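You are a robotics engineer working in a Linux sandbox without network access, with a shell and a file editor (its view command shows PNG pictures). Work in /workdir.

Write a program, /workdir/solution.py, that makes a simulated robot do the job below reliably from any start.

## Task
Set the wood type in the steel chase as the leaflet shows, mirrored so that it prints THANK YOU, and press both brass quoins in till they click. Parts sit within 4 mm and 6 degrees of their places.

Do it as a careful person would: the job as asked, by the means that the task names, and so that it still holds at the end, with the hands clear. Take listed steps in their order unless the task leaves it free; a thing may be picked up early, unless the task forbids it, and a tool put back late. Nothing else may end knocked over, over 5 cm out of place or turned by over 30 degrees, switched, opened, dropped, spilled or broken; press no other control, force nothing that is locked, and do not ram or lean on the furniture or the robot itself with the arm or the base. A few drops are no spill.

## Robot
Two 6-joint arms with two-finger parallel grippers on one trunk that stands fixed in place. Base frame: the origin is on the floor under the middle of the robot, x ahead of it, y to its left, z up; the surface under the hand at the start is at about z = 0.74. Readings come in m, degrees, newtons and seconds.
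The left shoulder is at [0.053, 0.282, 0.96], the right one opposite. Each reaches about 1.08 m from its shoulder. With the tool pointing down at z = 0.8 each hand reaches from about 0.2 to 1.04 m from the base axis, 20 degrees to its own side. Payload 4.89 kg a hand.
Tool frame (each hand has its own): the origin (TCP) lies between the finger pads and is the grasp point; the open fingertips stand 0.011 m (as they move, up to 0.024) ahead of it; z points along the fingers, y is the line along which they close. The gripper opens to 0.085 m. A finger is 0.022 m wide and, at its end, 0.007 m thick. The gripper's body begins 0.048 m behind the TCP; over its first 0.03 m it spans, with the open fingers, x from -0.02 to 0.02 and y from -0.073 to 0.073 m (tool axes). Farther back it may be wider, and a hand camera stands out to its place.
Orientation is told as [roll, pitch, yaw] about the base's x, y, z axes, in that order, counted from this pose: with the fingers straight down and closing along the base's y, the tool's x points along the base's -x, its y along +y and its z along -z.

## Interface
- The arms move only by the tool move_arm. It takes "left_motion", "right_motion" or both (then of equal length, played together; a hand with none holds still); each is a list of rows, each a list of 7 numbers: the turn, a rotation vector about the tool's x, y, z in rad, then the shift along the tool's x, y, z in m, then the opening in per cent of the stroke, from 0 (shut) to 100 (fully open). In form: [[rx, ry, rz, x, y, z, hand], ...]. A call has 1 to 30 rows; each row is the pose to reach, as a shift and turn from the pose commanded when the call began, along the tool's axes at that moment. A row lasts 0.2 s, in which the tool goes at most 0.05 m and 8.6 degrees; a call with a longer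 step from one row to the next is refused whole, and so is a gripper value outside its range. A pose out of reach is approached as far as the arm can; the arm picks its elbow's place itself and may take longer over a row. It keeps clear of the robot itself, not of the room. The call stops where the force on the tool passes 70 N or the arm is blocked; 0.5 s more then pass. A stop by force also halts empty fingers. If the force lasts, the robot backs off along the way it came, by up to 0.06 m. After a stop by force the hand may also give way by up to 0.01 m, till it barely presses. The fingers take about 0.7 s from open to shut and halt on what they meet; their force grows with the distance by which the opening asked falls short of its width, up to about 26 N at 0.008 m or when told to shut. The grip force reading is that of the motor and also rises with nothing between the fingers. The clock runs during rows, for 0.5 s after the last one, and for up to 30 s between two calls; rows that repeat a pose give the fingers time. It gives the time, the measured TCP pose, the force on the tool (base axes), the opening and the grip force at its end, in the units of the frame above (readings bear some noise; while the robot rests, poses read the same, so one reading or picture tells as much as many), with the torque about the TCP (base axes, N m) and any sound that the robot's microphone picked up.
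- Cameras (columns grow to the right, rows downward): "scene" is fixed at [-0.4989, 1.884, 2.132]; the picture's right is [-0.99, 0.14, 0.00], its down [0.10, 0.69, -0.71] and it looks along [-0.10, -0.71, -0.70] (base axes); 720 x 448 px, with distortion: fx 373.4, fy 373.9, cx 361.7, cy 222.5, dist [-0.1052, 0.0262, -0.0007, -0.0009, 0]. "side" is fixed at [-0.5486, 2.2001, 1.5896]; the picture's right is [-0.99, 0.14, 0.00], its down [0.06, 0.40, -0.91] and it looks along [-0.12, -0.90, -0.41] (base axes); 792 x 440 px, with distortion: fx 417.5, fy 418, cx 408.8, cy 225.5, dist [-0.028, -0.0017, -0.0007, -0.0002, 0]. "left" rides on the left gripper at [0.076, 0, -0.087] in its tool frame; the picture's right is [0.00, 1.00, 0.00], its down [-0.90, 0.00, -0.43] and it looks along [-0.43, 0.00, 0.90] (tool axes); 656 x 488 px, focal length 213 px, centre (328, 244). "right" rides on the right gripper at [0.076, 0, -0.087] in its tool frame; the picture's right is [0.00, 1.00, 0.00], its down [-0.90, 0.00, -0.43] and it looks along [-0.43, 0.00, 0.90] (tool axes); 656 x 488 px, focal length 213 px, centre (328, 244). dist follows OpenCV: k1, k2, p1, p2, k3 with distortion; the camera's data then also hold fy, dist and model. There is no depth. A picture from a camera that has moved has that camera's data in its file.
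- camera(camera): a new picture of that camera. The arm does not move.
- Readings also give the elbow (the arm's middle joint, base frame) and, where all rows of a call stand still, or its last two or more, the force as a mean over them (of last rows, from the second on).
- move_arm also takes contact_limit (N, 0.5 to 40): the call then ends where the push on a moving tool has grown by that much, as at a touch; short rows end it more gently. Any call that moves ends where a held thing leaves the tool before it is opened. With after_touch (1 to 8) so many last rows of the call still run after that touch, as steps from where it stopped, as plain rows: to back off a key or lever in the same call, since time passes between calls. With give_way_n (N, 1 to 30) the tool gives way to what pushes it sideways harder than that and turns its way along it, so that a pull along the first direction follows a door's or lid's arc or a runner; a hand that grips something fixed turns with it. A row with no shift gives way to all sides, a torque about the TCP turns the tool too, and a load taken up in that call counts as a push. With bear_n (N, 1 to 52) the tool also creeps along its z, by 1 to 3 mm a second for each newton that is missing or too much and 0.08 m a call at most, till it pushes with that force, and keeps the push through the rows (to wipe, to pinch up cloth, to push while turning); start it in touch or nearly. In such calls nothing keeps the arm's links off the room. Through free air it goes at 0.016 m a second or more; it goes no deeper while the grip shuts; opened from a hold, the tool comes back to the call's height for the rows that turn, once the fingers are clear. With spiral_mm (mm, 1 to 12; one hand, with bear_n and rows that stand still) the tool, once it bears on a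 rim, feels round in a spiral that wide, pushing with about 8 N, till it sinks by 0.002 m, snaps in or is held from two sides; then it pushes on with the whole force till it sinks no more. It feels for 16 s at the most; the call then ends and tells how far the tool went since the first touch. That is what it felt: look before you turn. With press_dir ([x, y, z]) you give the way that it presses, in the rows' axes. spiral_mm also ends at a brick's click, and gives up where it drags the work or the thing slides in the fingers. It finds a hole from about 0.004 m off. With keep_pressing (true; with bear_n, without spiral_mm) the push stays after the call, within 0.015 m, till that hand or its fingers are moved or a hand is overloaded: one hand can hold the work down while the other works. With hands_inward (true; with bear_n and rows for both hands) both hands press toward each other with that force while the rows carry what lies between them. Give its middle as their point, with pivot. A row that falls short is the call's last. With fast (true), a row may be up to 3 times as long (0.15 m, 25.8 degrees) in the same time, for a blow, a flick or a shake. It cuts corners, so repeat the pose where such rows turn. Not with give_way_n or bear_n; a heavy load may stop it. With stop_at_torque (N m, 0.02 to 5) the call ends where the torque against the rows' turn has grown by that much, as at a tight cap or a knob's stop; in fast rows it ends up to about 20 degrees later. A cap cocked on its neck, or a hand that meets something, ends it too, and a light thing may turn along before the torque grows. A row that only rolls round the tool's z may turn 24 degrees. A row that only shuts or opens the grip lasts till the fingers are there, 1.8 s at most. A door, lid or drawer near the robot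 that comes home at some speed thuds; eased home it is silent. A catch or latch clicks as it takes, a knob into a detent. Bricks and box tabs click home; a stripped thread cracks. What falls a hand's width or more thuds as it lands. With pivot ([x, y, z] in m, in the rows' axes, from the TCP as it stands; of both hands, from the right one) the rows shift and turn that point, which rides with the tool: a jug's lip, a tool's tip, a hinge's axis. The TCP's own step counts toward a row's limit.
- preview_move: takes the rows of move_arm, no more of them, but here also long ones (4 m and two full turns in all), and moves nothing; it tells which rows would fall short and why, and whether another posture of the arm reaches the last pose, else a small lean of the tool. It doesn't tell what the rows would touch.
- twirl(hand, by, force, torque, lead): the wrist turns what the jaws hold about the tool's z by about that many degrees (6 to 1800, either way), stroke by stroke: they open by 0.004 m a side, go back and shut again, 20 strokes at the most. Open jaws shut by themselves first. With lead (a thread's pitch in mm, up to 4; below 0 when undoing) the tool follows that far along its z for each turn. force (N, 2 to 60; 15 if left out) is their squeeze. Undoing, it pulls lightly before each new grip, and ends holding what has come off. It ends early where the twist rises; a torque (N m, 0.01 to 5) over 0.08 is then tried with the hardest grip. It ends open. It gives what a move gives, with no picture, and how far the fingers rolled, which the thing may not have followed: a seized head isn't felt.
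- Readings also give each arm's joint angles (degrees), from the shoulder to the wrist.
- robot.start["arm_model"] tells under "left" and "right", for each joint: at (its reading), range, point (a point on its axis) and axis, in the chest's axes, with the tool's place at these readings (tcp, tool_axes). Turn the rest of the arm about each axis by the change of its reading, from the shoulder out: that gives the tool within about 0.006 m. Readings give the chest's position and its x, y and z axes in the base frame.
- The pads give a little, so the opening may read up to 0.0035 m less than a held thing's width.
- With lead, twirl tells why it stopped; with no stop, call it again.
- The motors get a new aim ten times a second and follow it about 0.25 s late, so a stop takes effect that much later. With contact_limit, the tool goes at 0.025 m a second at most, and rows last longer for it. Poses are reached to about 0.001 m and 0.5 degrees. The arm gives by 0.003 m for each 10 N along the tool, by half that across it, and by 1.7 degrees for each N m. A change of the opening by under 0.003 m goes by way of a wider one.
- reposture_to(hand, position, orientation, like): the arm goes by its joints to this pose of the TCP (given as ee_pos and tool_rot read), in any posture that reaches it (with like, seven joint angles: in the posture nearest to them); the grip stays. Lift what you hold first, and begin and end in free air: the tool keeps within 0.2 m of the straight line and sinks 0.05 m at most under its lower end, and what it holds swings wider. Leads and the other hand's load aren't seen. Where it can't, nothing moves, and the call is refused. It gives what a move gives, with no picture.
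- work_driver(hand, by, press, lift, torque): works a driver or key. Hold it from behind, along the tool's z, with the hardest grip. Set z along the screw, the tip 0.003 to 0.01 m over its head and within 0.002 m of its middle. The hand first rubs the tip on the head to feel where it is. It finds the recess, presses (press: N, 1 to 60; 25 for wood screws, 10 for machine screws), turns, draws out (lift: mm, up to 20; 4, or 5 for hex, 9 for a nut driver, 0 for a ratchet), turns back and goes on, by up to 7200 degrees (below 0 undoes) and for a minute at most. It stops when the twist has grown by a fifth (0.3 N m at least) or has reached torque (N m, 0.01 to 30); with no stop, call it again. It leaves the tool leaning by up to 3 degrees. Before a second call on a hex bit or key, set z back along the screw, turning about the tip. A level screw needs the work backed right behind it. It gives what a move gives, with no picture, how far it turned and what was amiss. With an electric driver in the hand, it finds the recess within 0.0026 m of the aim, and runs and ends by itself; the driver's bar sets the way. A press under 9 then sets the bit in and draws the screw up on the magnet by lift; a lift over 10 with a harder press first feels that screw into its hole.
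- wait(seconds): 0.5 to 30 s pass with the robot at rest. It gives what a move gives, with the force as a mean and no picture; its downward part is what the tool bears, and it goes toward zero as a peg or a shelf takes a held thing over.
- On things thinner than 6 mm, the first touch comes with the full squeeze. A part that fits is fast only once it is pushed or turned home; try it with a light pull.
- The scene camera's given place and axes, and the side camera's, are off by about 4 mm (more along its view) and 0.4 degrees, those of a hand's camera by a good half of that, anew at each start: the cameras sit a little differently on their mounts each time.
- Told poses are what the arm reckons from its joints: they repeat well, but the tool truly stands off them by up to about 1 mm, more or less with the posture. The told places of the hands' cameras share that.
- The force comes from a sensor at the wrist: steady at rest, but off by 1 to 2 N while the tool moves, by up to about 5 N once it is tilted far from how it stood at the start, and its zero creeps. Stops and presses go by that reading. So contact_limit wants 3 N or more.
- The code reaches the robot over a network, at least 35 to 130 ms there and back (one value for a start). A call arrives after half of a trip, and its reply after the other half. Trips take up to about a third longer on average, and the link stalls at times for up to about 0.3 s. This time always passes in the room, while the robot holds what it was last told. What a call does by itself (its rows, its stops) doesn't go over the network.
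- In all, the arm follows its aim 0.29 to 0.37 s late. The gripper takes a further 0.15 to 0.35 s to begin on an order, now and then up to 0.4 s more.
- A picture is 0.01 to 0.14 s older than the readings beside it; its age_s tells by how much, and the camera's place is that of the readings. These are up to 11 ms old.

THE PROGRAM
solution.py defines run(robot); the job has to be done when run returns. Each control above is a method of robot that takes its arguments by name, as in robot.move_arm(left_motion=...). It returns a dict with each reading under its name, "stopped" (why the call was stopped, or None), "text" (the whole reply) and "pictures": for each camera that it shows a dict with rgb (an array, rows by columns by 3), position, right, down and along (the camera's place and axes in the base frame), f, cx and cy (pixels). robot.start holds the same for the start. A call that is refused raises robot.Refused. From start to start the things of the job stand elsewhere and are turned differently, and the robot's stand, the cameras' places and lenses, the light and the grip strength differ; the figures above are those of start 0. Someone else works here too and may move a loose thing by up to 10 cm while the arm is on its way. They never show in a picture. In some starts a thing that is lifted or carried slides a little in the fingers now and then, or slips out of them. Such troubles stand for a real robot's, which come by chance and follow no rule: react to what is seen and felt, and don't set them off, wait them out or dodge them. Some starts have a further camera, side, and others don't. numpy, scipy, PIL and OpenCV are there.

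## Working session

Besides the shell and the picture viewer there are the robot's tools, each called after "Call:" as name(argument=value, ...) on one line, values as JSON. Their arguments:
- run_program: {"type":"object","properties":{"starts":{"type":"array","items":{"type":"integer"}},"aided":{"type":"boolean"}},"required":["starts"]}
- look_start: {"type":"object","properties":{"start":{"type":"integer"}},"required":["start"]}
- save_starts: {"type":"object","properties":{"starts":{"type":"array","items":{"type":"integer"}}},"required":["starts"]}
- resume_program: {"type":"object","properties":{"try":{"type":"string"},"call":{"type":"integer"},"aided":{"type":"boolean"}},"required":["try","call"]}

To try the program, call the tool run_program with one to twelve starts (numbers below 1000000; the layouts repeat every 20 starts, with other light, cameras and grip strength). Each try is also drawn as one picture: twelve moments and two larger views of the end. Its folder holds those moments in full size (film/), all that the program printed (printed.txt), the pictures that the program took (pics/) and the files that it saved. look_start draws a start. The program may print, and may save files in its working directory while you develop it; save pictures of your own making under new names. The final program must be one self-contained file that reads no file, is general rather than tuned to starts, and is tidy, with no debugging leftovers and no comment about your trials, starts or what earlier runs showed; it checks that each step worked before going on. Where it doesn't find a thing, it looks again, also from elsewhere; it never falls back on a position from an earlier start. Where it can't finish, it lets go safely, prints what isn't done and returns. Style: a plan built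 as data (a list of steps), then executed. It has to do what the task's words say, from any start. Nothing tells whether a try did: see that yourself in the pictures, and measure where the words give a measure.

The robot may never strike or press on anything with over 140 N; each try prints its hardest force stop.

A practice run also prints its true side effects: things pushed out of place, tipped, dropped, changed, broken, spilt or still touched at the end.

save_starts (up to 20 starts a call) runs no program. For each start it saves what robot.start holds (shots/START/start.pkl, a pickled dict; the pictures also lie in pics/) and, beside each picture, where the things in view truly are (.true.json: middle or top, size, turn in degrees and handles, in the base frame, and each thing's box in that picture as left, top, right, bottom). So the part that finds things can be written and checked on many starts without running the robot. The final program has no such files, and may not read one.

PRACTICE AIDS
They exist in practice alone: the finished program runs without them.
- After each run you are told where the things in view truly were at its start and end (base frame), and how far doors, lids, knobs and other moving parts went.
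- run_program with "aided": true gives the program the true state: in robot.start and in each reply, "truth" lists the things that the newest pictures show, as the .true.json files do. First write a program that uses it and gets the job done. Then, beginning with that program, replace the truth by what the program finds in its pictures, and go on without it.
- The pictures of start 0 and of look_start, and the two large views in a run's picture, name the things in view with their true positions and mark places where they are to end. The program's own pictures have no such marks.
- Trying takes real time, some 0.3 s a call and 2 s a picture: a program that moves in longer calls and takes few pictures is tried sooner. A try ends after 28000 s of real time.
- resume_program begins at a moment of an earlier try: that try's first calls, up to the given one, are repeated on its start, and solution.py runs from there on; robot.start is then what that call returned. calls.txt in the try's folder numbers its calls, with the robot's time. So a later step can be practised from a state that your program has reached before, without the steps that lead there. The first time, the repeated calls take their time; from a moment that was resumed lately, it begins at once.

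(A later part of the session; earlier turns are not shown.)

View /workdir/dev/a.png

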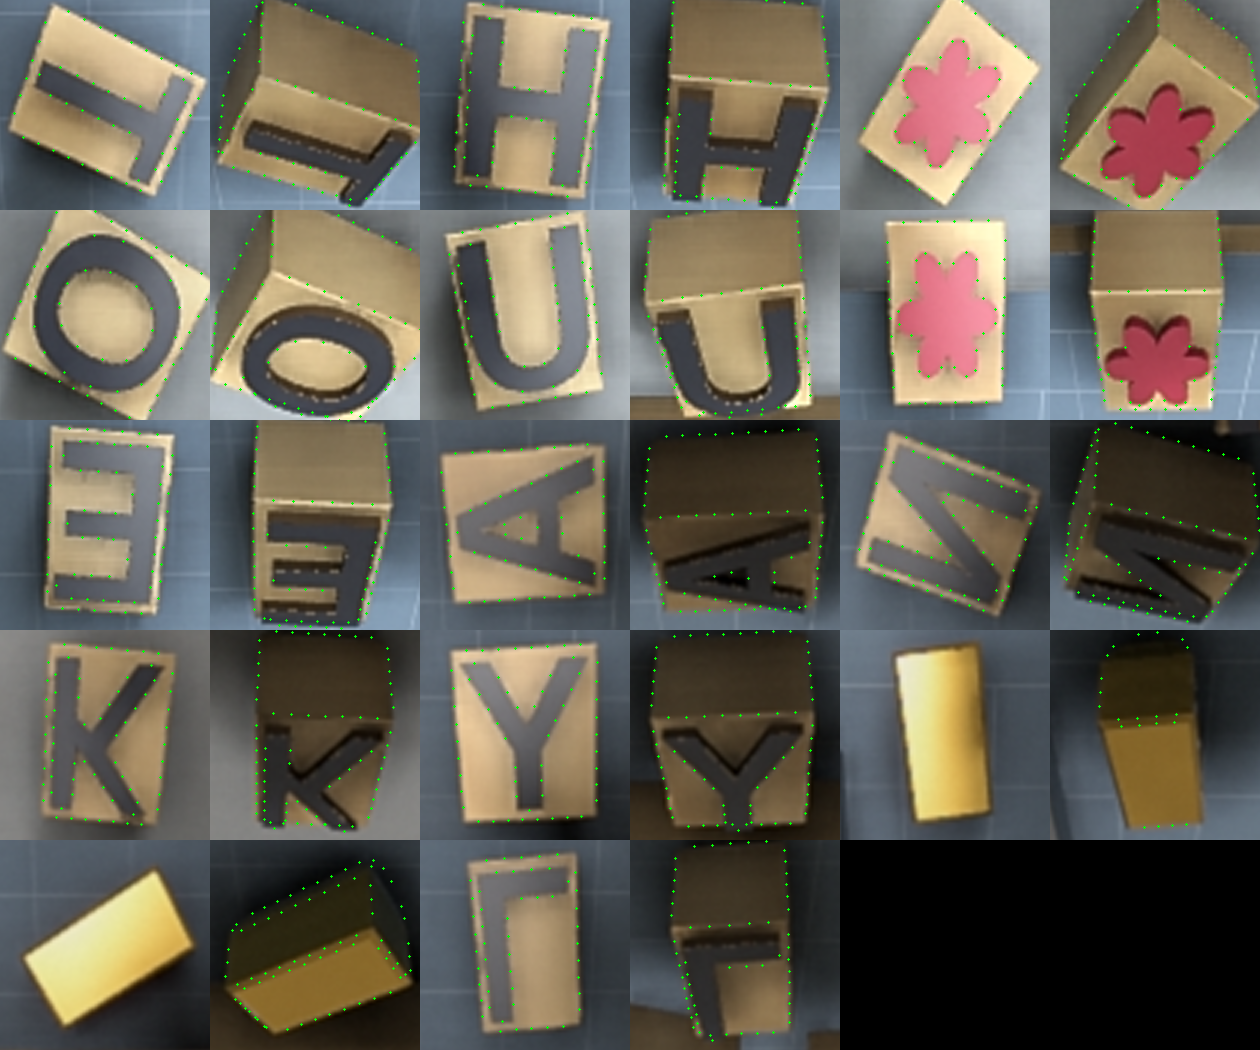

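View /workdir/dev/c.png

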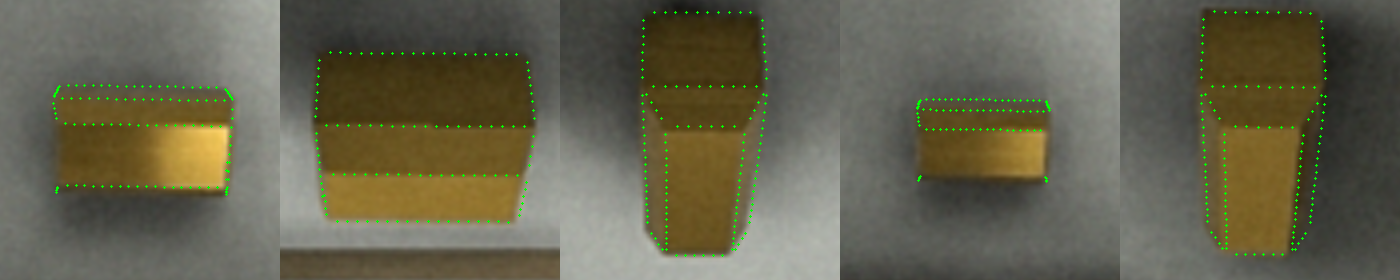

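```bash
cd /workdir; ls; wc -l src/*.py dev/*.py; cat src/10_geometry.py src/20_shapes.py
```

```text
dev
pics
runs
shots
solution.py
src
start0
  121 src/10_geometry.py
  148 src/20_shapes.py
  158 src/30_arm.py
  299 src/40_view.py
  726 dev/_all.py
   62 dev/cal_explore.py
   26 dev/glyphs_explore.py
   26 dev/h.py
   22 dev/lib0.py
   30 dev/lib1.py
   31 dev/measure.py
   42 dev/measure2.py
    9 dev/mont.py
   10 dev/t_cal.py
   15 dev/truth.py
   23 dev/vis.py
   20 dev/warm_explore.py
 1768 total
"""Sets THANK YOU in wood type, mirrored, in the steel chase and locks it with both quoins.

All seeing is done with the hand cameras. They are calibrated on the chase, and every
part is then found by fitting its 3-D model to the pictures. PLAN, at the end of the
file, lists the leaflet's steps; run() works through it.

Poses are 4 x 4 matrices in the base frame; lengths are in metres unless marked MM.
"""
import itertools
from collections import namedtuple
from functools import cached_property

import cv2
import numpy as np
from scipy.optimize import least_squares
from scipy.spatial.transform import Rotation

MM = 1e-3
DEG = np.pi / 180
X, Y, Z = np.eye(3)


class Failed(Exception):
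    """A step cannot be finished."""


# ---------------------------------------------------------------- geometry

def norm(v):
    return float(np.linalg.norm(v))


def unit(v):
    return v / np.maximum(np.linalg.norm(v, axis=-1, keepdims=True), 1e-12)


def turn(vector):
    """Rotation matrix of a rotation vector."""
    return cv2.Rodrigues(np.asarray(vector, float))[0]


def turn_vector(matrix):
    return Rotation.from_matrix(matrix[:3, :3]).as_rotvec()


def turn_onto(a, b):
    """Rotation vector of the shortest turn that takes direction a onto direction b."""
    axis = np.cross(a, b)
    return unit(axis) * np.arctan2(norm(axis), a @ b)


def pose(place=(0, 0, 0), axes=np.eye(3)):
    matrix = np.eye(4)
    matrix[:3, :3], matrix[:3, 3] = axes, place
    return matrix


def inverse(matrix):
    return pose(-matrix[:3, :3].T @ matrix[:3, 3], matrix[:3, :3].T)


def apply(matrix, points):
    return np.asarray(points) @ matrix[:3, :3].T + matrix[:3, 3]


def shifted(matrix, shift):
    return pose(matrix[:3, 3] + shift, matrix[:3, :3])


def heading(matrix):
    return np.arctan2(matrix[1, 0], matrix[0, 0])


def angle_between(a, b):
    return norm(turn_vector(a[:3, :3] @ b[:3, :3].T))


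CORNERS = np.array(list(itertools.product((-1, 1), repeat=3)), float)
CUBE_TURNS = [m for m in Rotation.create_group("O").as_matrix().round()]


def box(xs, ys, zs):
    """A box as (pose, half size) from its limits in mm."""
    low, high = np.sort(np.array([xs, ys, zs], float) * MM).T
    return pose((low + high) / 2), (high - low) / 2


def placed(matrix, boxes):
    return [(matrix @ frame, half) for frame, half in boxes]


class Solids:
    """A set of boxes, for tests of clearance and of sight."""

    def __init__(self, boxes):
        self.centres = np.array([frame[:3, 3] for frame, _ in boxes]).reshape(-1, 3)
        self.axes = np.array([frame[:3, :3] for frame, _ in boxes]).reshape(-1, 3, 3)
        self.halves = np.array([half for _, half in boxes]).reshape(-1, 1, 3)

    def local(self, points):
        return (points[None] - self.centres[:, None]) @ self.axes

    def distance(self, points):
        """Signed distance of each point from the nearest box."""
        beyond = np.abs(self.local(points)) - self.halves
        outside = np.linalg.norm(np.maximum(beyond, 0), axis=2)
        return (outside + np.minimum(beyond.max(2), 0)).min(0, initial=1.0)

    def hide(self, points, eye):
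        """Whether a box stands between the eye and each point."""
        start = self.local(points + 2 * MM * unit(eye - points))
        ray = self.local(eye[None]) - start
        ray[np.abs(ray) < 1e-9] = 1e-9
        a, b = (-self.halves - start) / ray, (self.halves - start) / ray
        enter, leave = np.minimum(a, b).max(2), np.maximum(a, b).min(2)
        return ((enter < leave) & (leave > 0) & (enter < 1)).any(0)


def boxes_near(boxes, point, radius):
    return [(frame, half) for frame, half in boxes
            if norm(np.maximum(np.abs((point - frame[:3, 3]) @ frame[:3, :3]) - half, 0)) < radius]


# ---------------------------------------------------------------- the things of the job

BODY_EDGE, FACE_EDGE, GLYPH_EDGE = range(3)
Edges = namedtuple("Edges", "points tangents normals spans kinds")


def edge_points(a, b, spacing, normals, spans, kind):
    """Points along an edge, with the normals of its two faces and the way across each."""
    count = max(1, round(norm(b - a) / spacing) - 1)
    return [(a + (b - a) * k / (count + 1), unit(b - a), normals, spans, kind) for k in range(1, count + 1)]


def rim_points(loop, z, depth, spacing, kind=BODY_EDGE):
    """The upper edge of a wall round a loop (mm) that has the material on its left."""
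    corners = np.c_[loop, np.full(len(loop), z)] * MM
    rows = []
    for a, b in zip(corners, np.roll(corners, -1, axis=0)):
        out = np.cross(unit(b - a), Z)
        rows += edge_points(a, b, spacing, (Z, out), (-8 * MM * out, -depth * MM * Z), kind)
    return rows


def rectangle(half_x, half_y):
    return np.array([(half_x, -half_y), (half_x, half_y), (-half_x, half_y), (-half_x, -half_y)])


def stack_points(rings, spacing, top_kind):
    """The edges of a convex solid made of level rectangles (z, half x, half y in mm), foot first."""
    levels = [np.c_[rectangle(hx, hy), np.full(4, z)] * MM for z, hx, hy in rings]
    faces = [levels[-1], levels[0][::-1]]
    faces += [np.array([low[i - 1], low[i], high[i], high[i - 1]])
              for low, high in zip(levels, levels[1:]) for i in range(4)]
    sides = {}
    for face in faces:
        normal = unit(np.cross(face[1] - face[0], face[2] - face[1]))
        for i in range(4):
            a, b = face[i - 1], face[i]
            across = (face[i - 2] + face[i - 3] - a - b) / 2
            sides.setdefault(tuple(sorted((tuple(a), tuple(b)))), []).append((normal, across))
    rows = []
    for (a, b), ((n0, s0), (n1, s1)) in sides.items():
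        if n0 @ n1 < 0.99 and norm(np.subtract(a, b)) > 3 * MM:
            kind = top_kind if n0[2] > 0.99 else BODY_EDGE
            rows += edge_points(np.array(a), np.array(b), spacing, (n0, n1), (s0, s1), kind)
    return rows


class Shape:
    """A thing's model: x runs along the line of type, y to the letters' heads, z up."""

    def __init__(self, name, rows, boxes, size=None, glyph=(), either_way=False):
        self.name, self.boxes, self.glyph, self.either_way = name, boxes, glyph, either_way
        self.edges = Edges(*(np.array(column) for column in zip(*rows)))
        self.half = None if size is None else np.array(size) * MM / 2


def plain_shape(name, size, spacing=3 * MM, rings=None):
    hx, hy, hz = np.array(size) / 2
    rows = stack_points(rings or [(-hz, hx, hy), (hz, hx, hy)], spacing, BODY_EDGE)
    return Shape(name, rows, [box((-hx, hx), (-hy, hy), (-hz, hz))], size, either_way=True)


TYPE_BODY, TYPE_SHANK, RELIEF = 30.0, 20.0, 3.0


def type_shape(name, width, outlines, either_way=False):
    """A block of type; outlines give its raised glyph, as seen from above, in 0.1 mm."""
    hx, hy, hz = width / 2, TYPE_BODY / 2, TYPE_SHANK / 2
    glyph = [np.array(loop.split(), float).reshape(-1, 2) / 10 for loop in outlines.split(";")]
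    rows = stack_points([(-hz, hx, hy), (hz, hx, hy)], 3 * MM, FACE_EDGE)
    for loop in glyph:
        rows += rim_points(loop, hz + RELIEF, RELIEF, 3 * MM, GLYPH_EDGE)
    boxes = [box((-hx, hx), (-hy, hy), (-hz, hz + RELIEF))]
    return Shape(name, rows, boxes, (width, TYPE_BODY, TYPE_SHANK), glyph, either_way)


TYPE = {shape.name: shape for shape in (
    type_shape("T", 22.1, "-93 128 -93 87 -24 87 -24 -128 24 -128 24 87 93 87 93 128"),
    type_shape("H", 25.3, "-107 128 -107 -128 -55 -128 -55 -21 55 -21 55 -128 107 -128 107 128 55 128 55 27"
                          " -55 27 -55 128"),
    type_shape("A", 26.1, "26 128 -26 128 -113 -128 -64 -128 -42 -68 42 -68 64 -128 113 -128; 0 70 27 -22 -27 -22"),
    type_shape("N", 24.0, "-101 128 -101 -128 -46 -128 56 46 56 -128 101 -128 101 128 46 128 -56 -46 -56 128", True),
    type_shape("K", 22.7, "97 128 55 128 55 18 -42 128 -88 128 -5 15 -96 -128 -47 -128 27 -13 55 -35 55 -128"
                          " 97 -128"),
    type_shape("Y", 26.7, "114 128 63 128 0 28 -63 128 -114 128 -25 -22 -25 -128 25 -128 25 -22"),
    type_shape("O", 27.6, "122 0 114 54 91 96 52 123 0 131 -52 123 -91 96 -114 54 -122 0 -114 -54 -91 -96 -52 -123"
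                          " 0 -131 52 -123 91 -96 114 -54; 71 0 62 -50 35 -81 0 -89 -35 -81 -62 -50 -71 0 -62 50"
                          " -35 81 0 89 35 81 62 50", True),
    type_shape("U", 24.8, "-108 128 -108 -45 -95 -88 -60 -121 0 -132 60 -121 95 -88 108 -45 108 128 56 128 56 -45"
                          " 38 -78 0 -88 -38 -78 -56 -45 -56 128"),
    type_shape("flower", 20.7, "92 0 80 22 50 35 57 78 46 101 24 98 0 70 -24 98 -46 101 -57 78 -50 35 -80 22 -92 0"
                               " -80 -22 -50 -35 -57 -78 -46 -101 -24 -98 0 -70 24 -98 46 -101 57 -78 50 -35 80 -22", True),
    type_shape("E", 21.4, "88 128 -84 128 -84 85 41 85 41 22 -72 22 -72 -21 41 -21 41 -85 -88 -85 -88 -128 88 -128"),
    type_shape("L", 19.4, "80 128 34 128 34 -83 -80 -83 -80 -128 80 -128"))}
BLANK = plain_shape("unread block", (24, 24, 24))
BAR = plain_shape("bar", (154, 22, 18), 5 * MM)
QUOIN = plain_shape("quoin", (16, 30, 21), rings=[(-10.5, 5.2, 15), (-3.5, 8, 15), (9.7, 8, 15), (10.5, 7.2, 14.2)])

CHASE_HEIGHT, POCKET_DEPTH, BOARD_HEIGHT = 14 * MM, 10 * MM, 9 * MM
POCKET_X, POCKET_Y, NOTCH_X, NOTCH_Y = 69.5, 42.2, 77.6, 11.6
CHASE_MARK = 48.6 * MM * Y
TABLE_Z = 0.74


def chase_shape():
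    """The chase, with its origin in the middle of its top."""
    quarter = np.array([(POCKET_X, POCKET_Y), (POCKET_X, NOTCH_Y), (NOTCH_X, NOTCH_Y)])
    half = np.vstack([quarter, quarter[::-1] * (1, -1)])
    rows = rim_points(rectangle(86.7, 57.7), 0, 14, 6 * MM) + rim_points(np.vstack([half, -half]), 0, 10, 5 * MM)
    boxes = [box((-87, 87), (-58, 58), (-14, -10))]
    for s in (-1, 1):
        boxes += [box((-87, 87), (s * POCKET_Y, s * 58), (-10, 0)), box((s * NOTCH_X, s * 87), (-58, 58), (-10, 0))]
        boxes += [box((s * POCKET_X, s * 87), (t * NOTCH_Y, t * 58), (-10, 0)) for t in (-1, 1)]
    return Shape("chase", rows, boxes)


def board_shape():
    """The work board, with its origin in the middle of its top and its rail toward y."""
    rows = rim_points(rectangle(300, 150), 0, 9, 12 * MM)
    rows = [row for row in rows if row[0][1] < 138 * MM]
    return Shape("board", rows, [box((-300, 300), (-150, 150), (-9, 0)), box((-300, 300), (142, 150), (0, 22))])


CHASE, BOARD = chase_shape(), board_shape()


class Thing:
    """A shape at a pose. An unread block has a size of its own."""

    def __init__(self, shape, frame, stretch=(1, 1, 1), score=0.0):
        self.shape, self.frame, self.stretch, self.score = shape, frame, np.array(stretch, float), score

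    @property
    def place(self):
        return self.frame[:3, 3]

    @property
    def half(self):
        return self.shape.half * self.stretch

    @property
    def boxes(self):
        return [(self.frame @ frame, half * self.stretch) for frame, half in self.shape.boxes]

    def at(self, frame):
        return Thing(self.shape, frame, self.stretch, self.score)
```

```bash
cd /workdir; cat src/30_arm.py src/40_view.py
```

```text
# ---------------------------------------------------------------- arms

TOOL_DOWN = np.diag([-1.0, 1.0, -1.0])
CAMERA_IN_TOOL = pose([0.076, 0, -0.087], np.column_stack(
    [Y, unit(np.array([-0.902, 0, -0.431])), unit(np.array([-0.431, 0, 0.902]))]))
FULL_OPENING = 85 * MM
FINGER_HALF_WIDTH = 11 * MM
ROW_SHIFT, ROW_TURN = 45 * MM, 8 * DEG


def tool_axes(yaw=0.0, pitch=0.0):
    """Fingers down, pitched about their closing line, then turned about the vertical."""
    return turn(yaw * Z) @ turn(pitch * Y) @ TOOL_DOWN


def fingertip(opening):
    """How far the fingertips stand ahead of the TCP; they swing on a 57.5 mm link."""
    return np.sqrt(57.5 ** 2 - (opening / MM / 2 - 5.7) ** 2) * MM - 33 * MM


def finger_boxes(opening, inner=None):
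    """Both fingers in the tool frame; with inner, the room that they sweep in shutting to it."""
    inner = opening if inner is None else inner
    near, far, tip = inner / 2 / MM, opening / 2 / MM, fingertip(inner) / MM
    return [part for s in (-1, 1) for part in (
        box((-11, 11), (s * near, s * (far + 7.5)), (tip - 20, tip)),
        box((-14, 14), (s * near, s * (far + 16)), (tip - 40, tip - 19)),
        box((-20, 20), (s * max(near - 8, 0), s * (far + 31)), (-62, tip - 39)))]


PALM = box((-20, 20), (-73, 73), (-78, -48))
HAND_BACK = [box((-38, 38), (-38, 38), (-200, -78)), box((56, 100), (-20, 20), (-112, -70)),
             box((-62, -38), (-25, 25), (-120, -72))]


class Arm:
    """One arm: its readings, its kinematic model, its moves and its camera."""

    def __init__(self, robot, side):
        self.robot, self.side = robot, side
        self.sign = 1 if side == "left" else -1
        model = robot.start["arm_model"][side]
        chest = pose(robot.start["chest position"], np.array(robot.start["chest axes"]).T)
        self.real = [i for i, axis in enumerate(model["axis"]) if norm(axis) > 0.5]
        self.rest = np.radians(model["at"])[self.real]
        self.limits = np.radians(model["range"])[self.real]
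        self.joint_points = apply(chest, np.array(model["point"])[self.real])
        self.joint_axes = unit(np.array(model["axis"])[self.real] @ chest[:3, :3].T)
        self.rest_tool = chest @ pose(model["tcp"], np.array(model["tool_axes"]).T)
        self.mount = np.eye(4)
        self.grey = np.zeros(2)
        self.asked_opening = FULL_OPENING
        self.sounds = []
        self.read(robot.start)

    def read(self, reply):
        angles = Rotation.from_euler("xyz", reply[self.side + "_tool_rot"], degrees=True)
        self.tool = pose(reply[self.side + "_ee_pos"], angles.as_matrix() @ TOOL_DOWN)
        self.joints = np.radians(reply[self.side + "_joint angles"])[self.real]
        self.force = np.array(reply[self.side + "_contact_force"])
        self.opening = reply[self.side + "_gripper_width"]
        self.stopped = reply["stopped"]
        self.text = reply["text"]

    # -- kinematics

    def forward(self, joints):
        """Tool pose, joint points and joint axes at these joint angles."""
        chain, points, axes = np.eye(4), [], []
        for point, axis, angle in zip(self.joint_points, self.joint_axes, joints - self.rest):
            points.append(apply(chain, point))
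            axes.append(chain[:3, :3] @ axis)
            rotation = turn(axis * angle)
            chain = chain @ pose(point - rotation @ point, rotation)
        return chain @ self.rest_tool, np.array(points), np.array(axes)

    @staticmethod
    def lean_and_yaw(tool):
        lean = turn_onto(-Z, tool[:3, 2])
        return lean, heading(turn(-lean) @ tool[:3, :3] @ TOOL_DOWN)

    def solve(self, target):
        """Joint angles for a tool pose in the arm's usual posture, or None."""
        joints = self.rest.copy()
        yaw = self.lean_and_yaw(target)[1] - self.lean_and_yaw(self.rest_tool)[1]
        joints[-1] += yaw * self.joint_axes[-1][2]
        for _ in range(30):
            tool, points, axes = self.forward(joints)
            error = np.r_[target[:3, 3] - tool[:3, 3], turn_vector(target @ inverse(tool))]
            if norm(error) < 1e-3:
                joints[-1] = (joints[-1] + np.pi) % (2 * np.pi) - np.pi
                margin = np.radians([8, 8, 18, 8, 8, 7])
                inside = (joints > self.limits[:, 0] + margin) & (joints < self.limits[:, 1] - margin)
                return joints if inside.all() and np.sin(joints[4]) > 0.35 else None
            jacobian = np.hstack([np.cross(axes, tool[:3, 3] - points), axes]).T
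            step = np.linalg.solve(jacobian.T @ jacobian + 1e-4 * np.eye(6), jacobian.T @ error)
            joints += step * min(1, 0.5 / norm(step))
        return None

    def unwound_yaw(self, tool, joints):
        """The tool's yaw, counted on past half a turn as the wrist is wound."""
        yaw = self.lean_and_yaw(tool)[1]
        rough = joints[0] * self.joint_axes[0][2] + joints[-1] * self.joint_axes[-1][2]
        return yaw + 2 * np.pi * np.round((rough - yaw) / (2 * np.pi))

    # -- moves

    def play(self, poses, opening=None, **options):
        """Moves through tool poses, one to a row."""
        if opening is not None:
            self.asked_opening = min(opening, FULL_OPENING)
        back = inverse(self.tool)
        grip = 100 * self.asked_opening / FULL_OPENING
        rows = [[*turn_vector(back @ p), *(back @ p)[:3, 3], grip] for p in poses]
        self.read(self.robot.move_arm(**{self.side + "_motion": np.array(rows).tolist()}, **options))
        return not self.stopped

    def line(self, target, step=ROW_SHIFT, opening=None, **options):
        """A straight move of the TCP, with a small turn at most. False if it was stopped."""
        shift = target[:3, 3] - self.tool[:3, 3]
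        rotation = turn_vector(target @ inverse(self.tool))
        count = int(min(28, max(norm(shift) / step, norm(rotation) / ROW_TURN)) + 1)
        poses = [pose(self.tool[:3, 3] + k * shift, turn(k * rotation) @ self.tool[:3, :3])
                 for k in np.arange(1, count + 1) / count]
        return self.play(poses, opening, **options)

    def sweep(self, target, opening=None):
        """A move of any length that turns the wrist the way its stops allow."""
        joints = self.solve(target)
        if joints is None:
            raise Failed(f"the {self.side} hand cannot reach {target[:3, 3].round(3)}")
        goal = np.r_[target[:3, 3], self.lean_and_yaw(target)[0], self.unwound_yaw(target, joints)]
        for _ in range(4):
            now = np.r_[self.tool[:3, 3], self.lean_and_yaw(self.tool)[0],
                        self.unwound_yaw(self.tool, self.joints)]
            change = goal - now
            count = int(max(norm(change[:3]) / ROW_SHIFT, (norm(change[3:6]) + abs(change[6])) / ROW_TURN)) + 1
            way = [now + change * k / count for k in range(1, min(count, 21) + 1)]
            if not self.play([pose(w[:3], turn(w[3:6]) @ tool_axes(w[6])) for w in way], opening):
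                return False
            if len(way) == count:
                return True
        return False

    def set_opening(self, opening):
        self.play([self.tool] * 2, opening)

    def look(self):
        reply = self.robot.camera(camera=self.side)
        return View(reply["pictures"][self.side], self)

    def aimed_at(self, point, distance, yaw=0.0, pitch=0.0, row=145):
        """The tool pose at which the camera shows the point in this row of its middle column."""
        axes = tool_axes(yaw, pitch)
        ray = axes @ CAMERA_IN_TOOL[:3, :3] @ unit(np.array([0, (row - 244) / 213, 1]))
        return pose(point - distance * ray - axes @ CAMERA_IN_TOOL[:3, 3], axes)


# ---------------------------------------------------------------- pictures

def sample(image, pixels):
    pixels = pixels.astype(np.float32)
    return cv2.remap(image, pixels[..., 0], pixels[..., 1], cv2.INTER_LINEAR, borderMode=cv2.BORDER_REPLICATE)


def disc(diameter):
    return cv2.getStructuringElement(cv2.MORPH_ELLIPSE, (int(diameter) | 1,) * 2)


class View:
    """A hand camera's picture, with the place from which it was taken."""

    def __init__(self, picture, arm):
        self.arm = arm
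        self.rgb = np.asarray(picture["rgb"], np.float32)
        self.focal, self.centre = picture["f"], np.array([picture["cx"], picture["cy"]])
        axes = np.column_stack([picture["right"], picture["down"], picture["along"]])
        self.told = pose(picture["position"], Rotation.from_matrix(axes).as_matrix())
        self.tool = self.told @ inverse(CAMERA_IN_TOOL)
        self.gripper = placed(self.tool, [(frame, half + 1.5 * MM) for frame, half in finger_boxes(arm.opening) + [PALM]])

    @property
    def camera(self):
        return self.told @ self.arm.mount

    @property
    def eye(self):
        return self.camera[:3, 3]

    def project(self, points, camera=None):
        """Pixels of the points; those behind the camera land far outside the picture."""
        camera = self.camera if camera is None else camera
        local = (points - camera[:3, 3]) @ camera[:3, :3]
        pixels = self.centre + self.focal * local[..., :2] / np.maximum(local[..., 2:], 1e-3)
        return np.where(local[..., 2:] > 0.01, pixels, -1e4)

    def covers(self, pixels, margin=4):
        limit = np.array([self.rgb.shape[1], 0.8 * self.rgb.shape[0]]) - margin
        return ((pixels > margin) & (pixels < limit)).all(-1)

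    def on_level(self, pixel, z):
        ray = self.camera[:3, :3] @ np.r_[(pixel - self.centre) / self.focal, 1]
        return self.eye + ray * (z - self.eye[2]) / ray[2]

    def scale_at(self, point):
        """Pixels to a metre."""
        return self.focal / max((point - self.eye) @ self.camera[:3, 2], 0.02)

    def stencil(self, boxes):
        """Mask of the pixels that the boxes cover."""
        mask = np.zeros(self.rgb.shape[:2], np.uint8)
        for frame, half in boxes:
            pixels = self.project(apply(frame, CORNERS * half))
            if np.abs(pixels).max() < 9000:
                cv2.fillConvexPoly(mask, cv2.convexHull(np.round(pixels).astype(np.int32)), 1)
        return mask

    @cached_property
    def root(self):
        return np.sqrt(self.rgb + 4)

    @cached_property
    def tints(self):
        """Log ratios red to green and green to blue."""
        logs = np.log(cv2.GaussianBlur(self.rgb, (0, 0), 0.7) + 8)
        return logs[..., :2] - logs[..., 1:]

    @property
    def colour(self):
        """The tints, counted from the grey of the steel."""
        return self.tints - self.arm.grey.astype(np.float32)

    @cached_property
    def woodiness(self):
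        """High on bare wood, low on black or red ink, in shade and in glare alike."""
        return self.rgb[..., 1] - 0.5 * self.rgb[..., 2]

    @cached_property
    def solidity(self):
        """Near 1 on wood and brass, near 0 on the table, the board and the steel."""
        warm = np.clip((self.colour.sum(2) - 0.08) / 0.12, 0, 1)
        span = 11 * MM * self.focal / max(self.eye[2] - TABLE_Z, 0.1)
        light = self.rgb.min(2)
        glare = cv2.morphologyEx(light, cv2.MORPH_TOPHAT, np.ones((int(4 * span) | 1,) * 2, np.uint8))
        glare = ((glare > 35) & (light > 190)).astype(np.uint8)
        glare = cv2.morphologyEx(glare, cv2.MORPH_OPEN, disc(span / 3)) * cv2.dilate(warm, disc(span))
        return cv2.morphologyEx(np.maximum(warm, glare), cv2.MORPH_CLOSE, disc(0.8 * span))


# ---------------------------------------------------------------- fitting shapes to pictures

Seen = namedtuple("Seen", "index points pixels normals slopes")


def visible_edges(thing, view, screens, outline=False):
    """The edge points that show in a view, with their outward normals in the picture.

    slopes tells by how many pixels a point moves along its normal when shifted by a metre.
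    """
    edges, axes, camera = thing.shape.edges, thing.frame[:3, :3], view.camera
    points = apply(thing.frame, edges.points * thing.stretch)
    local = (points - camera[:3, 3]) @ camera[:3, :3]
    rays = local / np.maximum(local[:, 2:], 1e-3)
    to_camera = axes.T @ camera[:3, :3]
    facing = np.einsum("nfk,nk->nf", edges.normals @ to_camera, local) < 0
    planes = np.cross(rays, edges.tangents @ to_camera)
    planes /= np.maximum(np.linalg.norm(planes[:, :2], axis=1, keepdims=True), 1e-9)
    slopes = planes * view.focal / np.maximum(local[:, 2:], 1e-3)
    spans = np.einsum("nfk,nk->nf", edges.spans @ to_camera, slopes)
    inward = np.where(facing[:, 0], spans[:, 0], spans[:, 1])
    signs = np.where(inward > 0, -1.0, 1.0)[:, None]
    pixels = view.centre + view.focal * rays[:, :2]
    keep = facing.any(1) & view.covers(pixels) & (local[:, 2] > 0.03)
    if outline:
        keep &= (facing[:, 0] != facing[:, 1]) & (edges.kinds != GLYPH_EDGE)
    else:
        keep &= ~(facing & (np.abs(spans) > 0.5) & (np.abs(spans) < 2)).any(1)
        keep &= (edges.kinds != GLYPH_EDGE) | (facing[:, 0] & ~(facing[:, 1] & (np.abs(spans[:, 1]) > 0.5)))
    index = np.flatnonzero(keep)
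    index = index[~screens.hide(points[index], camera[:3, 3])]
    return Seen(index, points[index], pixels[index], (planes[:, :2] * signs)[index],
                (slopes * signs)[index] @ camera[:3, :3].T)


def profiles(image, seen, offsets):
    """The picture across each edge point, averaged over a short stretch of the edge."""
    across = seen.pixels[:, None] + offsets[None, :, None] * seen.normals[:, None]
    along = (seen.normals[:, ::-1] * (1, -1))[:, None]
    return sum(sample(image, across + k * along) for k in (-1, 0, 1)) / 3


def find_edges(thing, view, seen, reach):
    """Offset (px) and strength (0 to 1) of the picture's edge next to each point."""
    offsets = np.arange(-reach - 1.25, reach + 1.3, 0.5)
    colours, wood = profiles(view.root, seen, offsets), profiles(view.woodiness, seen, offsets)
    steps = np.linalg.norm(colours[:, 3:] - colours[:, :-3], axis=2)
    rising = wood[:, 3:] > wood[:, :-3]
    kinds = thing.shape.edges.kinds[seen.index][:, None]
    steps *= np.where(kinds == GLYPH_EDGE, rising, np.where((kinds == FACE_EDGE) & rising, 0.3, 1))
    offsets = (offsets[3:] + offsets[:-3]) / 2
    peaks = (steps[:, 1:-1] >= steps[:, :-2]) & (steps[:, 1:-1] > steps[:, 2:])
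    merit = peaks * np.sqrt(steps[:, 1:-1]) * np.exp(-0.5 * (offsets[1:-1] / reach) ** 2)
    rows, best = np.arange(len(steps)), merit.argmax(1) + 1
    before, peak, after = (steps[rows, best + k] for k in (-1, 0, 1))
    fine = np.clip(0.25 * (before - after) / np.minimum(before - 2 * peak + after, -1e-6), -0.25, 0.25)
    return offsets[best] + fine, np.clip((peak - 0.2) / 1.0, 0, 1) * (merit.max(1) > 0)


def find_outline(evidence, seen, reach):
    """Offset (px) and strength of the place where the evidence turns from thing to ground."""
    offsets = np.arange(-np.ceil(reach) - 3, np.ceil(reach) + 4)
    total = np.cumsum(profiles(evidence, seen, offsets), axis=1)
    offsets = offsets + 0.5
    rows, best = np.arange(len(total)), (total - 1.5 * (offsets / reach) ** 2)[:, 3:-3].argmax(1) + 3
    inside, outside = total[rows, best] - total[rows, best - 3], total[rows, best] - total[rows, best + 3]
    return offsets[best], np.clip((inside + outside) / 6, 0, 1)


def leeway(shift, rotation, stretch=1e-4):
    """How far a fit may stray from its start: shifts in mm, turns in degrees, stretch as a ratio."""
    return np.r_[np.ones(3) * shift * MM, np.ones(3) * rotation * DEG, np.ones(3) * stretch]


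def fit(thing, views, others, sigmas, reaches=(3, 2, 1.5), axes=np.eye(3), evidence=None, held=False):
    """Moves a thing until its edges lie on those in the views, and scores the match from 0 to 1.

    others are boxes that may hide it. sigmas hold along the given axes. With evidence, a map
    for each view, only the outline is fitted, and reaches are in mm instead of pixels.
    """
    start, thing = thing, thing.at(thing.frame)
    screens = [Solids(others + ([] if held else view.gripper)) for view in views]
    weigh = np.eye(9)
    weigh[:3, :3] = weigh[3:6, 3:6] = axes.T
    weigh /= sigmas[:, None]
    for reach in reaches:
        rows, offsets, strengths, widths = [], [], [], []
        for k, view in enumerate(views):
            seen = visible_edges(thing, view, screens[k], evidence is not None)
            if len(seen.index) < 6:
                continue
            if evidence is None:
                width, (offset, strength) = reach, find_edges(thing, view, seen, reach)
            else:
                width = max(2.0, reach * MM * view.scale_at(thing.place))
                offset, strength = find_outline(evidence[k], seen, width)
            stretches = (seen.slopes @ thing.frame[:3, :3]) * thing.shape.edges.points[seen.index]
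            rows.append(np.hstack([seen.slopes, np.cross(seen.points - thing.place, seen.slopes), stretches]))
            offsets.append(offset)
            strengths.append(strength)
            widths.append(np.full(len(offset), width))
        if not rows:
            thing.score = 0.0
            return thing
        rows, offsets, strengths, widths = (np.concatenate(a) for a in (rows, offsets, strengths, widths))
        strayed = weigh @ np.r_[thing.place - start.place, turn_vector(thing.frame @ inverse(start.frame)),
                                thing.stretch - start.stretch]
        step = np.zeros(9)
        for tolerance in (1.0, 0.5, 0.3):
            weights = strengths / (1 + ((offsets - rows @ step) / (tolerance * widths)) ** 2)
            step = np.linalg.solve(rows.T @ (rows * weights[:, None]) + weigh.T @ weigh,
                                   rows.T @ (weights * offsets) - weigh.T @ strayed)
        thing.frame = pose(thing.place + step[:3], turn(step[3:6]) @ thing.frame[:3, :3])
        thing.stretch = np.clip(thing.stretch + step[6:], 0.5, 1.5)
    slack = 0.7 if evidence is None else 1.5
    thing.score = float(np.mean(strengths * np.exp(-0.5 * ((offsets - rows @ step) / slack) ** 2)))
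    return thing


# ---------------------------------------------------------------- chase, board and camera calibration

def find_chase(view, z, others=()):
    """The chase as one view shows it, found from its red mark, or None."""
    red = view.tints[..., 0] - np.median(view.tints[..., 0]) - view.tints[..., 1] + np.median(view.tints[..., 1])
    count, _, stats, centres = cv2.connectedComponentsWithStats((red > 0.22).astype(np.uint8))
    contrast = cv2.morphologyEx(view.root.sum(2), cv2.MORPH_GRADIENT, disc(3))
    contrast = cv2.GaussianBlur(np.minimum(contrast, 4), (0, 0), 1.2)
    guesses = []
    for k in range(1, count):
        mark = view.on_level(centres[k], z)
        area = stats[k, cv2.CC_STAT_AREA] / (view.scale_at(mark) * MM) ** 2
        if not (25 < area < 400 and norm(mark - view.eye) < 0.7 and view.covers(centres[k])):
            continue
        for yaw, size in itertools.product(np.arange(0, 360, 2) * DEG, (0.96, 1, 1.04)):
            axes = turn(yaw * Z)
            middle = view.eye + (mark - view.eye) / size - axes @ CHASE_MARK
            pixels = view.project(CHASE.edges.points[::2] @ axes.T + middle)
            guesses.append(((sample(contrast, pixels[None])[0] * view.covers(pixels)).mean(), pose(middle, axes)))
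    guesses.sort(key=lambda guess: -guess[0])
    fits = [fit(Thing(CHASE, frame), [view], list(others), leeway(6, (0.5, 0.5, 3)), (4, 3, 2, 1.5, 1.5))
            for _, frame in guesses[:4]]
    return max((f for f in fits if f.score > 0.45), key=lambda f: f.score, default=None)


def calibrate(arm, views, z):
    """Sets the mount and the grey of an arm's camera from its views of the chase; gives the chase."""
    arm.mount = np.eye(4)
    sightings = []
    for view in views:
        chase = find_chase(view, z)
        if chase is not None:
            seen = visible_edges(chase, view, Solids(view.gripper))
            offsets, strengths = find_edges(chase, view, seen, 1.5)
            sightings.append((view, chase, seen, seen.pixels + offsets[:, None] * seen.normals, strengths))
    if len(sightings) < 5:
        return None
    last = sightings[-1][1]

    def unpack(x):
        return pose(x[:3], turn(x[3:6])), pose(last.place + x[6:9], turn((heading(last.frame) + x[9]) * Z))

    def misfit(x):
        mount, frame = unpack(x)
        parts = [x[:6] / leeway(4, 0.3)[:6]]
        for view, _, seen, pixels, strengths in sightings:
            expected = view.project(apply(frame, CHASE.edges.points[seen.index]), view.told @ mount)
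            parts.append(strengths * ((expected - pixels) * seen.normals).sum(1))
        return np.concatenate(parts)

    rough = least_squares(misfit, np.zeros(10), x_scale=MM, loss="soft_l1")
    best = least_squares(misfit, rough.x, x_scale=MM, loss="cauchy", f_scale=0.7)
    if np.median(np.abs(best.fun)) > 0.6:
        return None
    arm.mount, frame = unpack(best.x)
    steel = apply(frame, rectangle(78, 50) @ np.eye(2, 3) * MM)
    arm.grey = np.median([sample(view.tints, view.project(steel)[None])[0] for view, *_ in sightings], axis=(0, 1))
    return Thing(CHASE, frame, score=1.0)


def level_grid(centre, size, cell, z):
    """Points of a level raster round a centre: rows along x, columns along y."""
    xs, ys = (c + np.arange(-s / 2, s / 2 + cell / 2, cell) for c, s in zip(centre, size))
    return np.stack(np.broadcast_arrays(xs[:, None], ys[None], z), axis=-1)


def find_board(views, chase):
    """The board, found as the blue rectangle round the chase."""
    z = chase.place[2] - CHASE_HEIGHT
    grid = level_grid(chase.place[:2], (0.8, 1.0), 2 * MM, z)
    votes = np.zeros(grid.shape[:2])
    for view in views:
        pixels = view.project(grid)
        open_view = view.covers(pixels) & (sample(view.stencil(view.gripper), pixels) == 0)
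        votes += open_view * np.where(sample(view.colour.sum(2), pixels) < -0.11, 1.5, -1)
    blue = cv2.morphologyEx((votes > 0).astype(np.uint8), cv2.MORPH_OPEN, disc(9))
    count, labels, stats, _ = cv2.connectedComponentsWithStats(blue)
    if count < 2:
        return None
    points = grid[labels == 1 + stats[1:, cv2.CC_STAT_AREA].argmax()][:, :2].astype(np.float32)
    corners = np.c_[cv2.boxPoints(cv2.minAreaRect(points)), np.full(4, z)]
    depth = min(corners[1] - corners[0], corners[2] - corners[1], key=norm)
    back = unit(depth) * np.sign(depth[0])
    middle = corners.mean(0) + (0.15 - norm(depth) / 2) * back
    guess = Thing(BOARD, pose(middle, np.column_stack([np.cross(back, Z), back, Z])))
    board = fit(guess, views, [], leeway((10, 10, 0.1), (0.01, 0.01, 2)), (5, 3, 2, 1.5))
    return board if board.score > 0.2 else None
```

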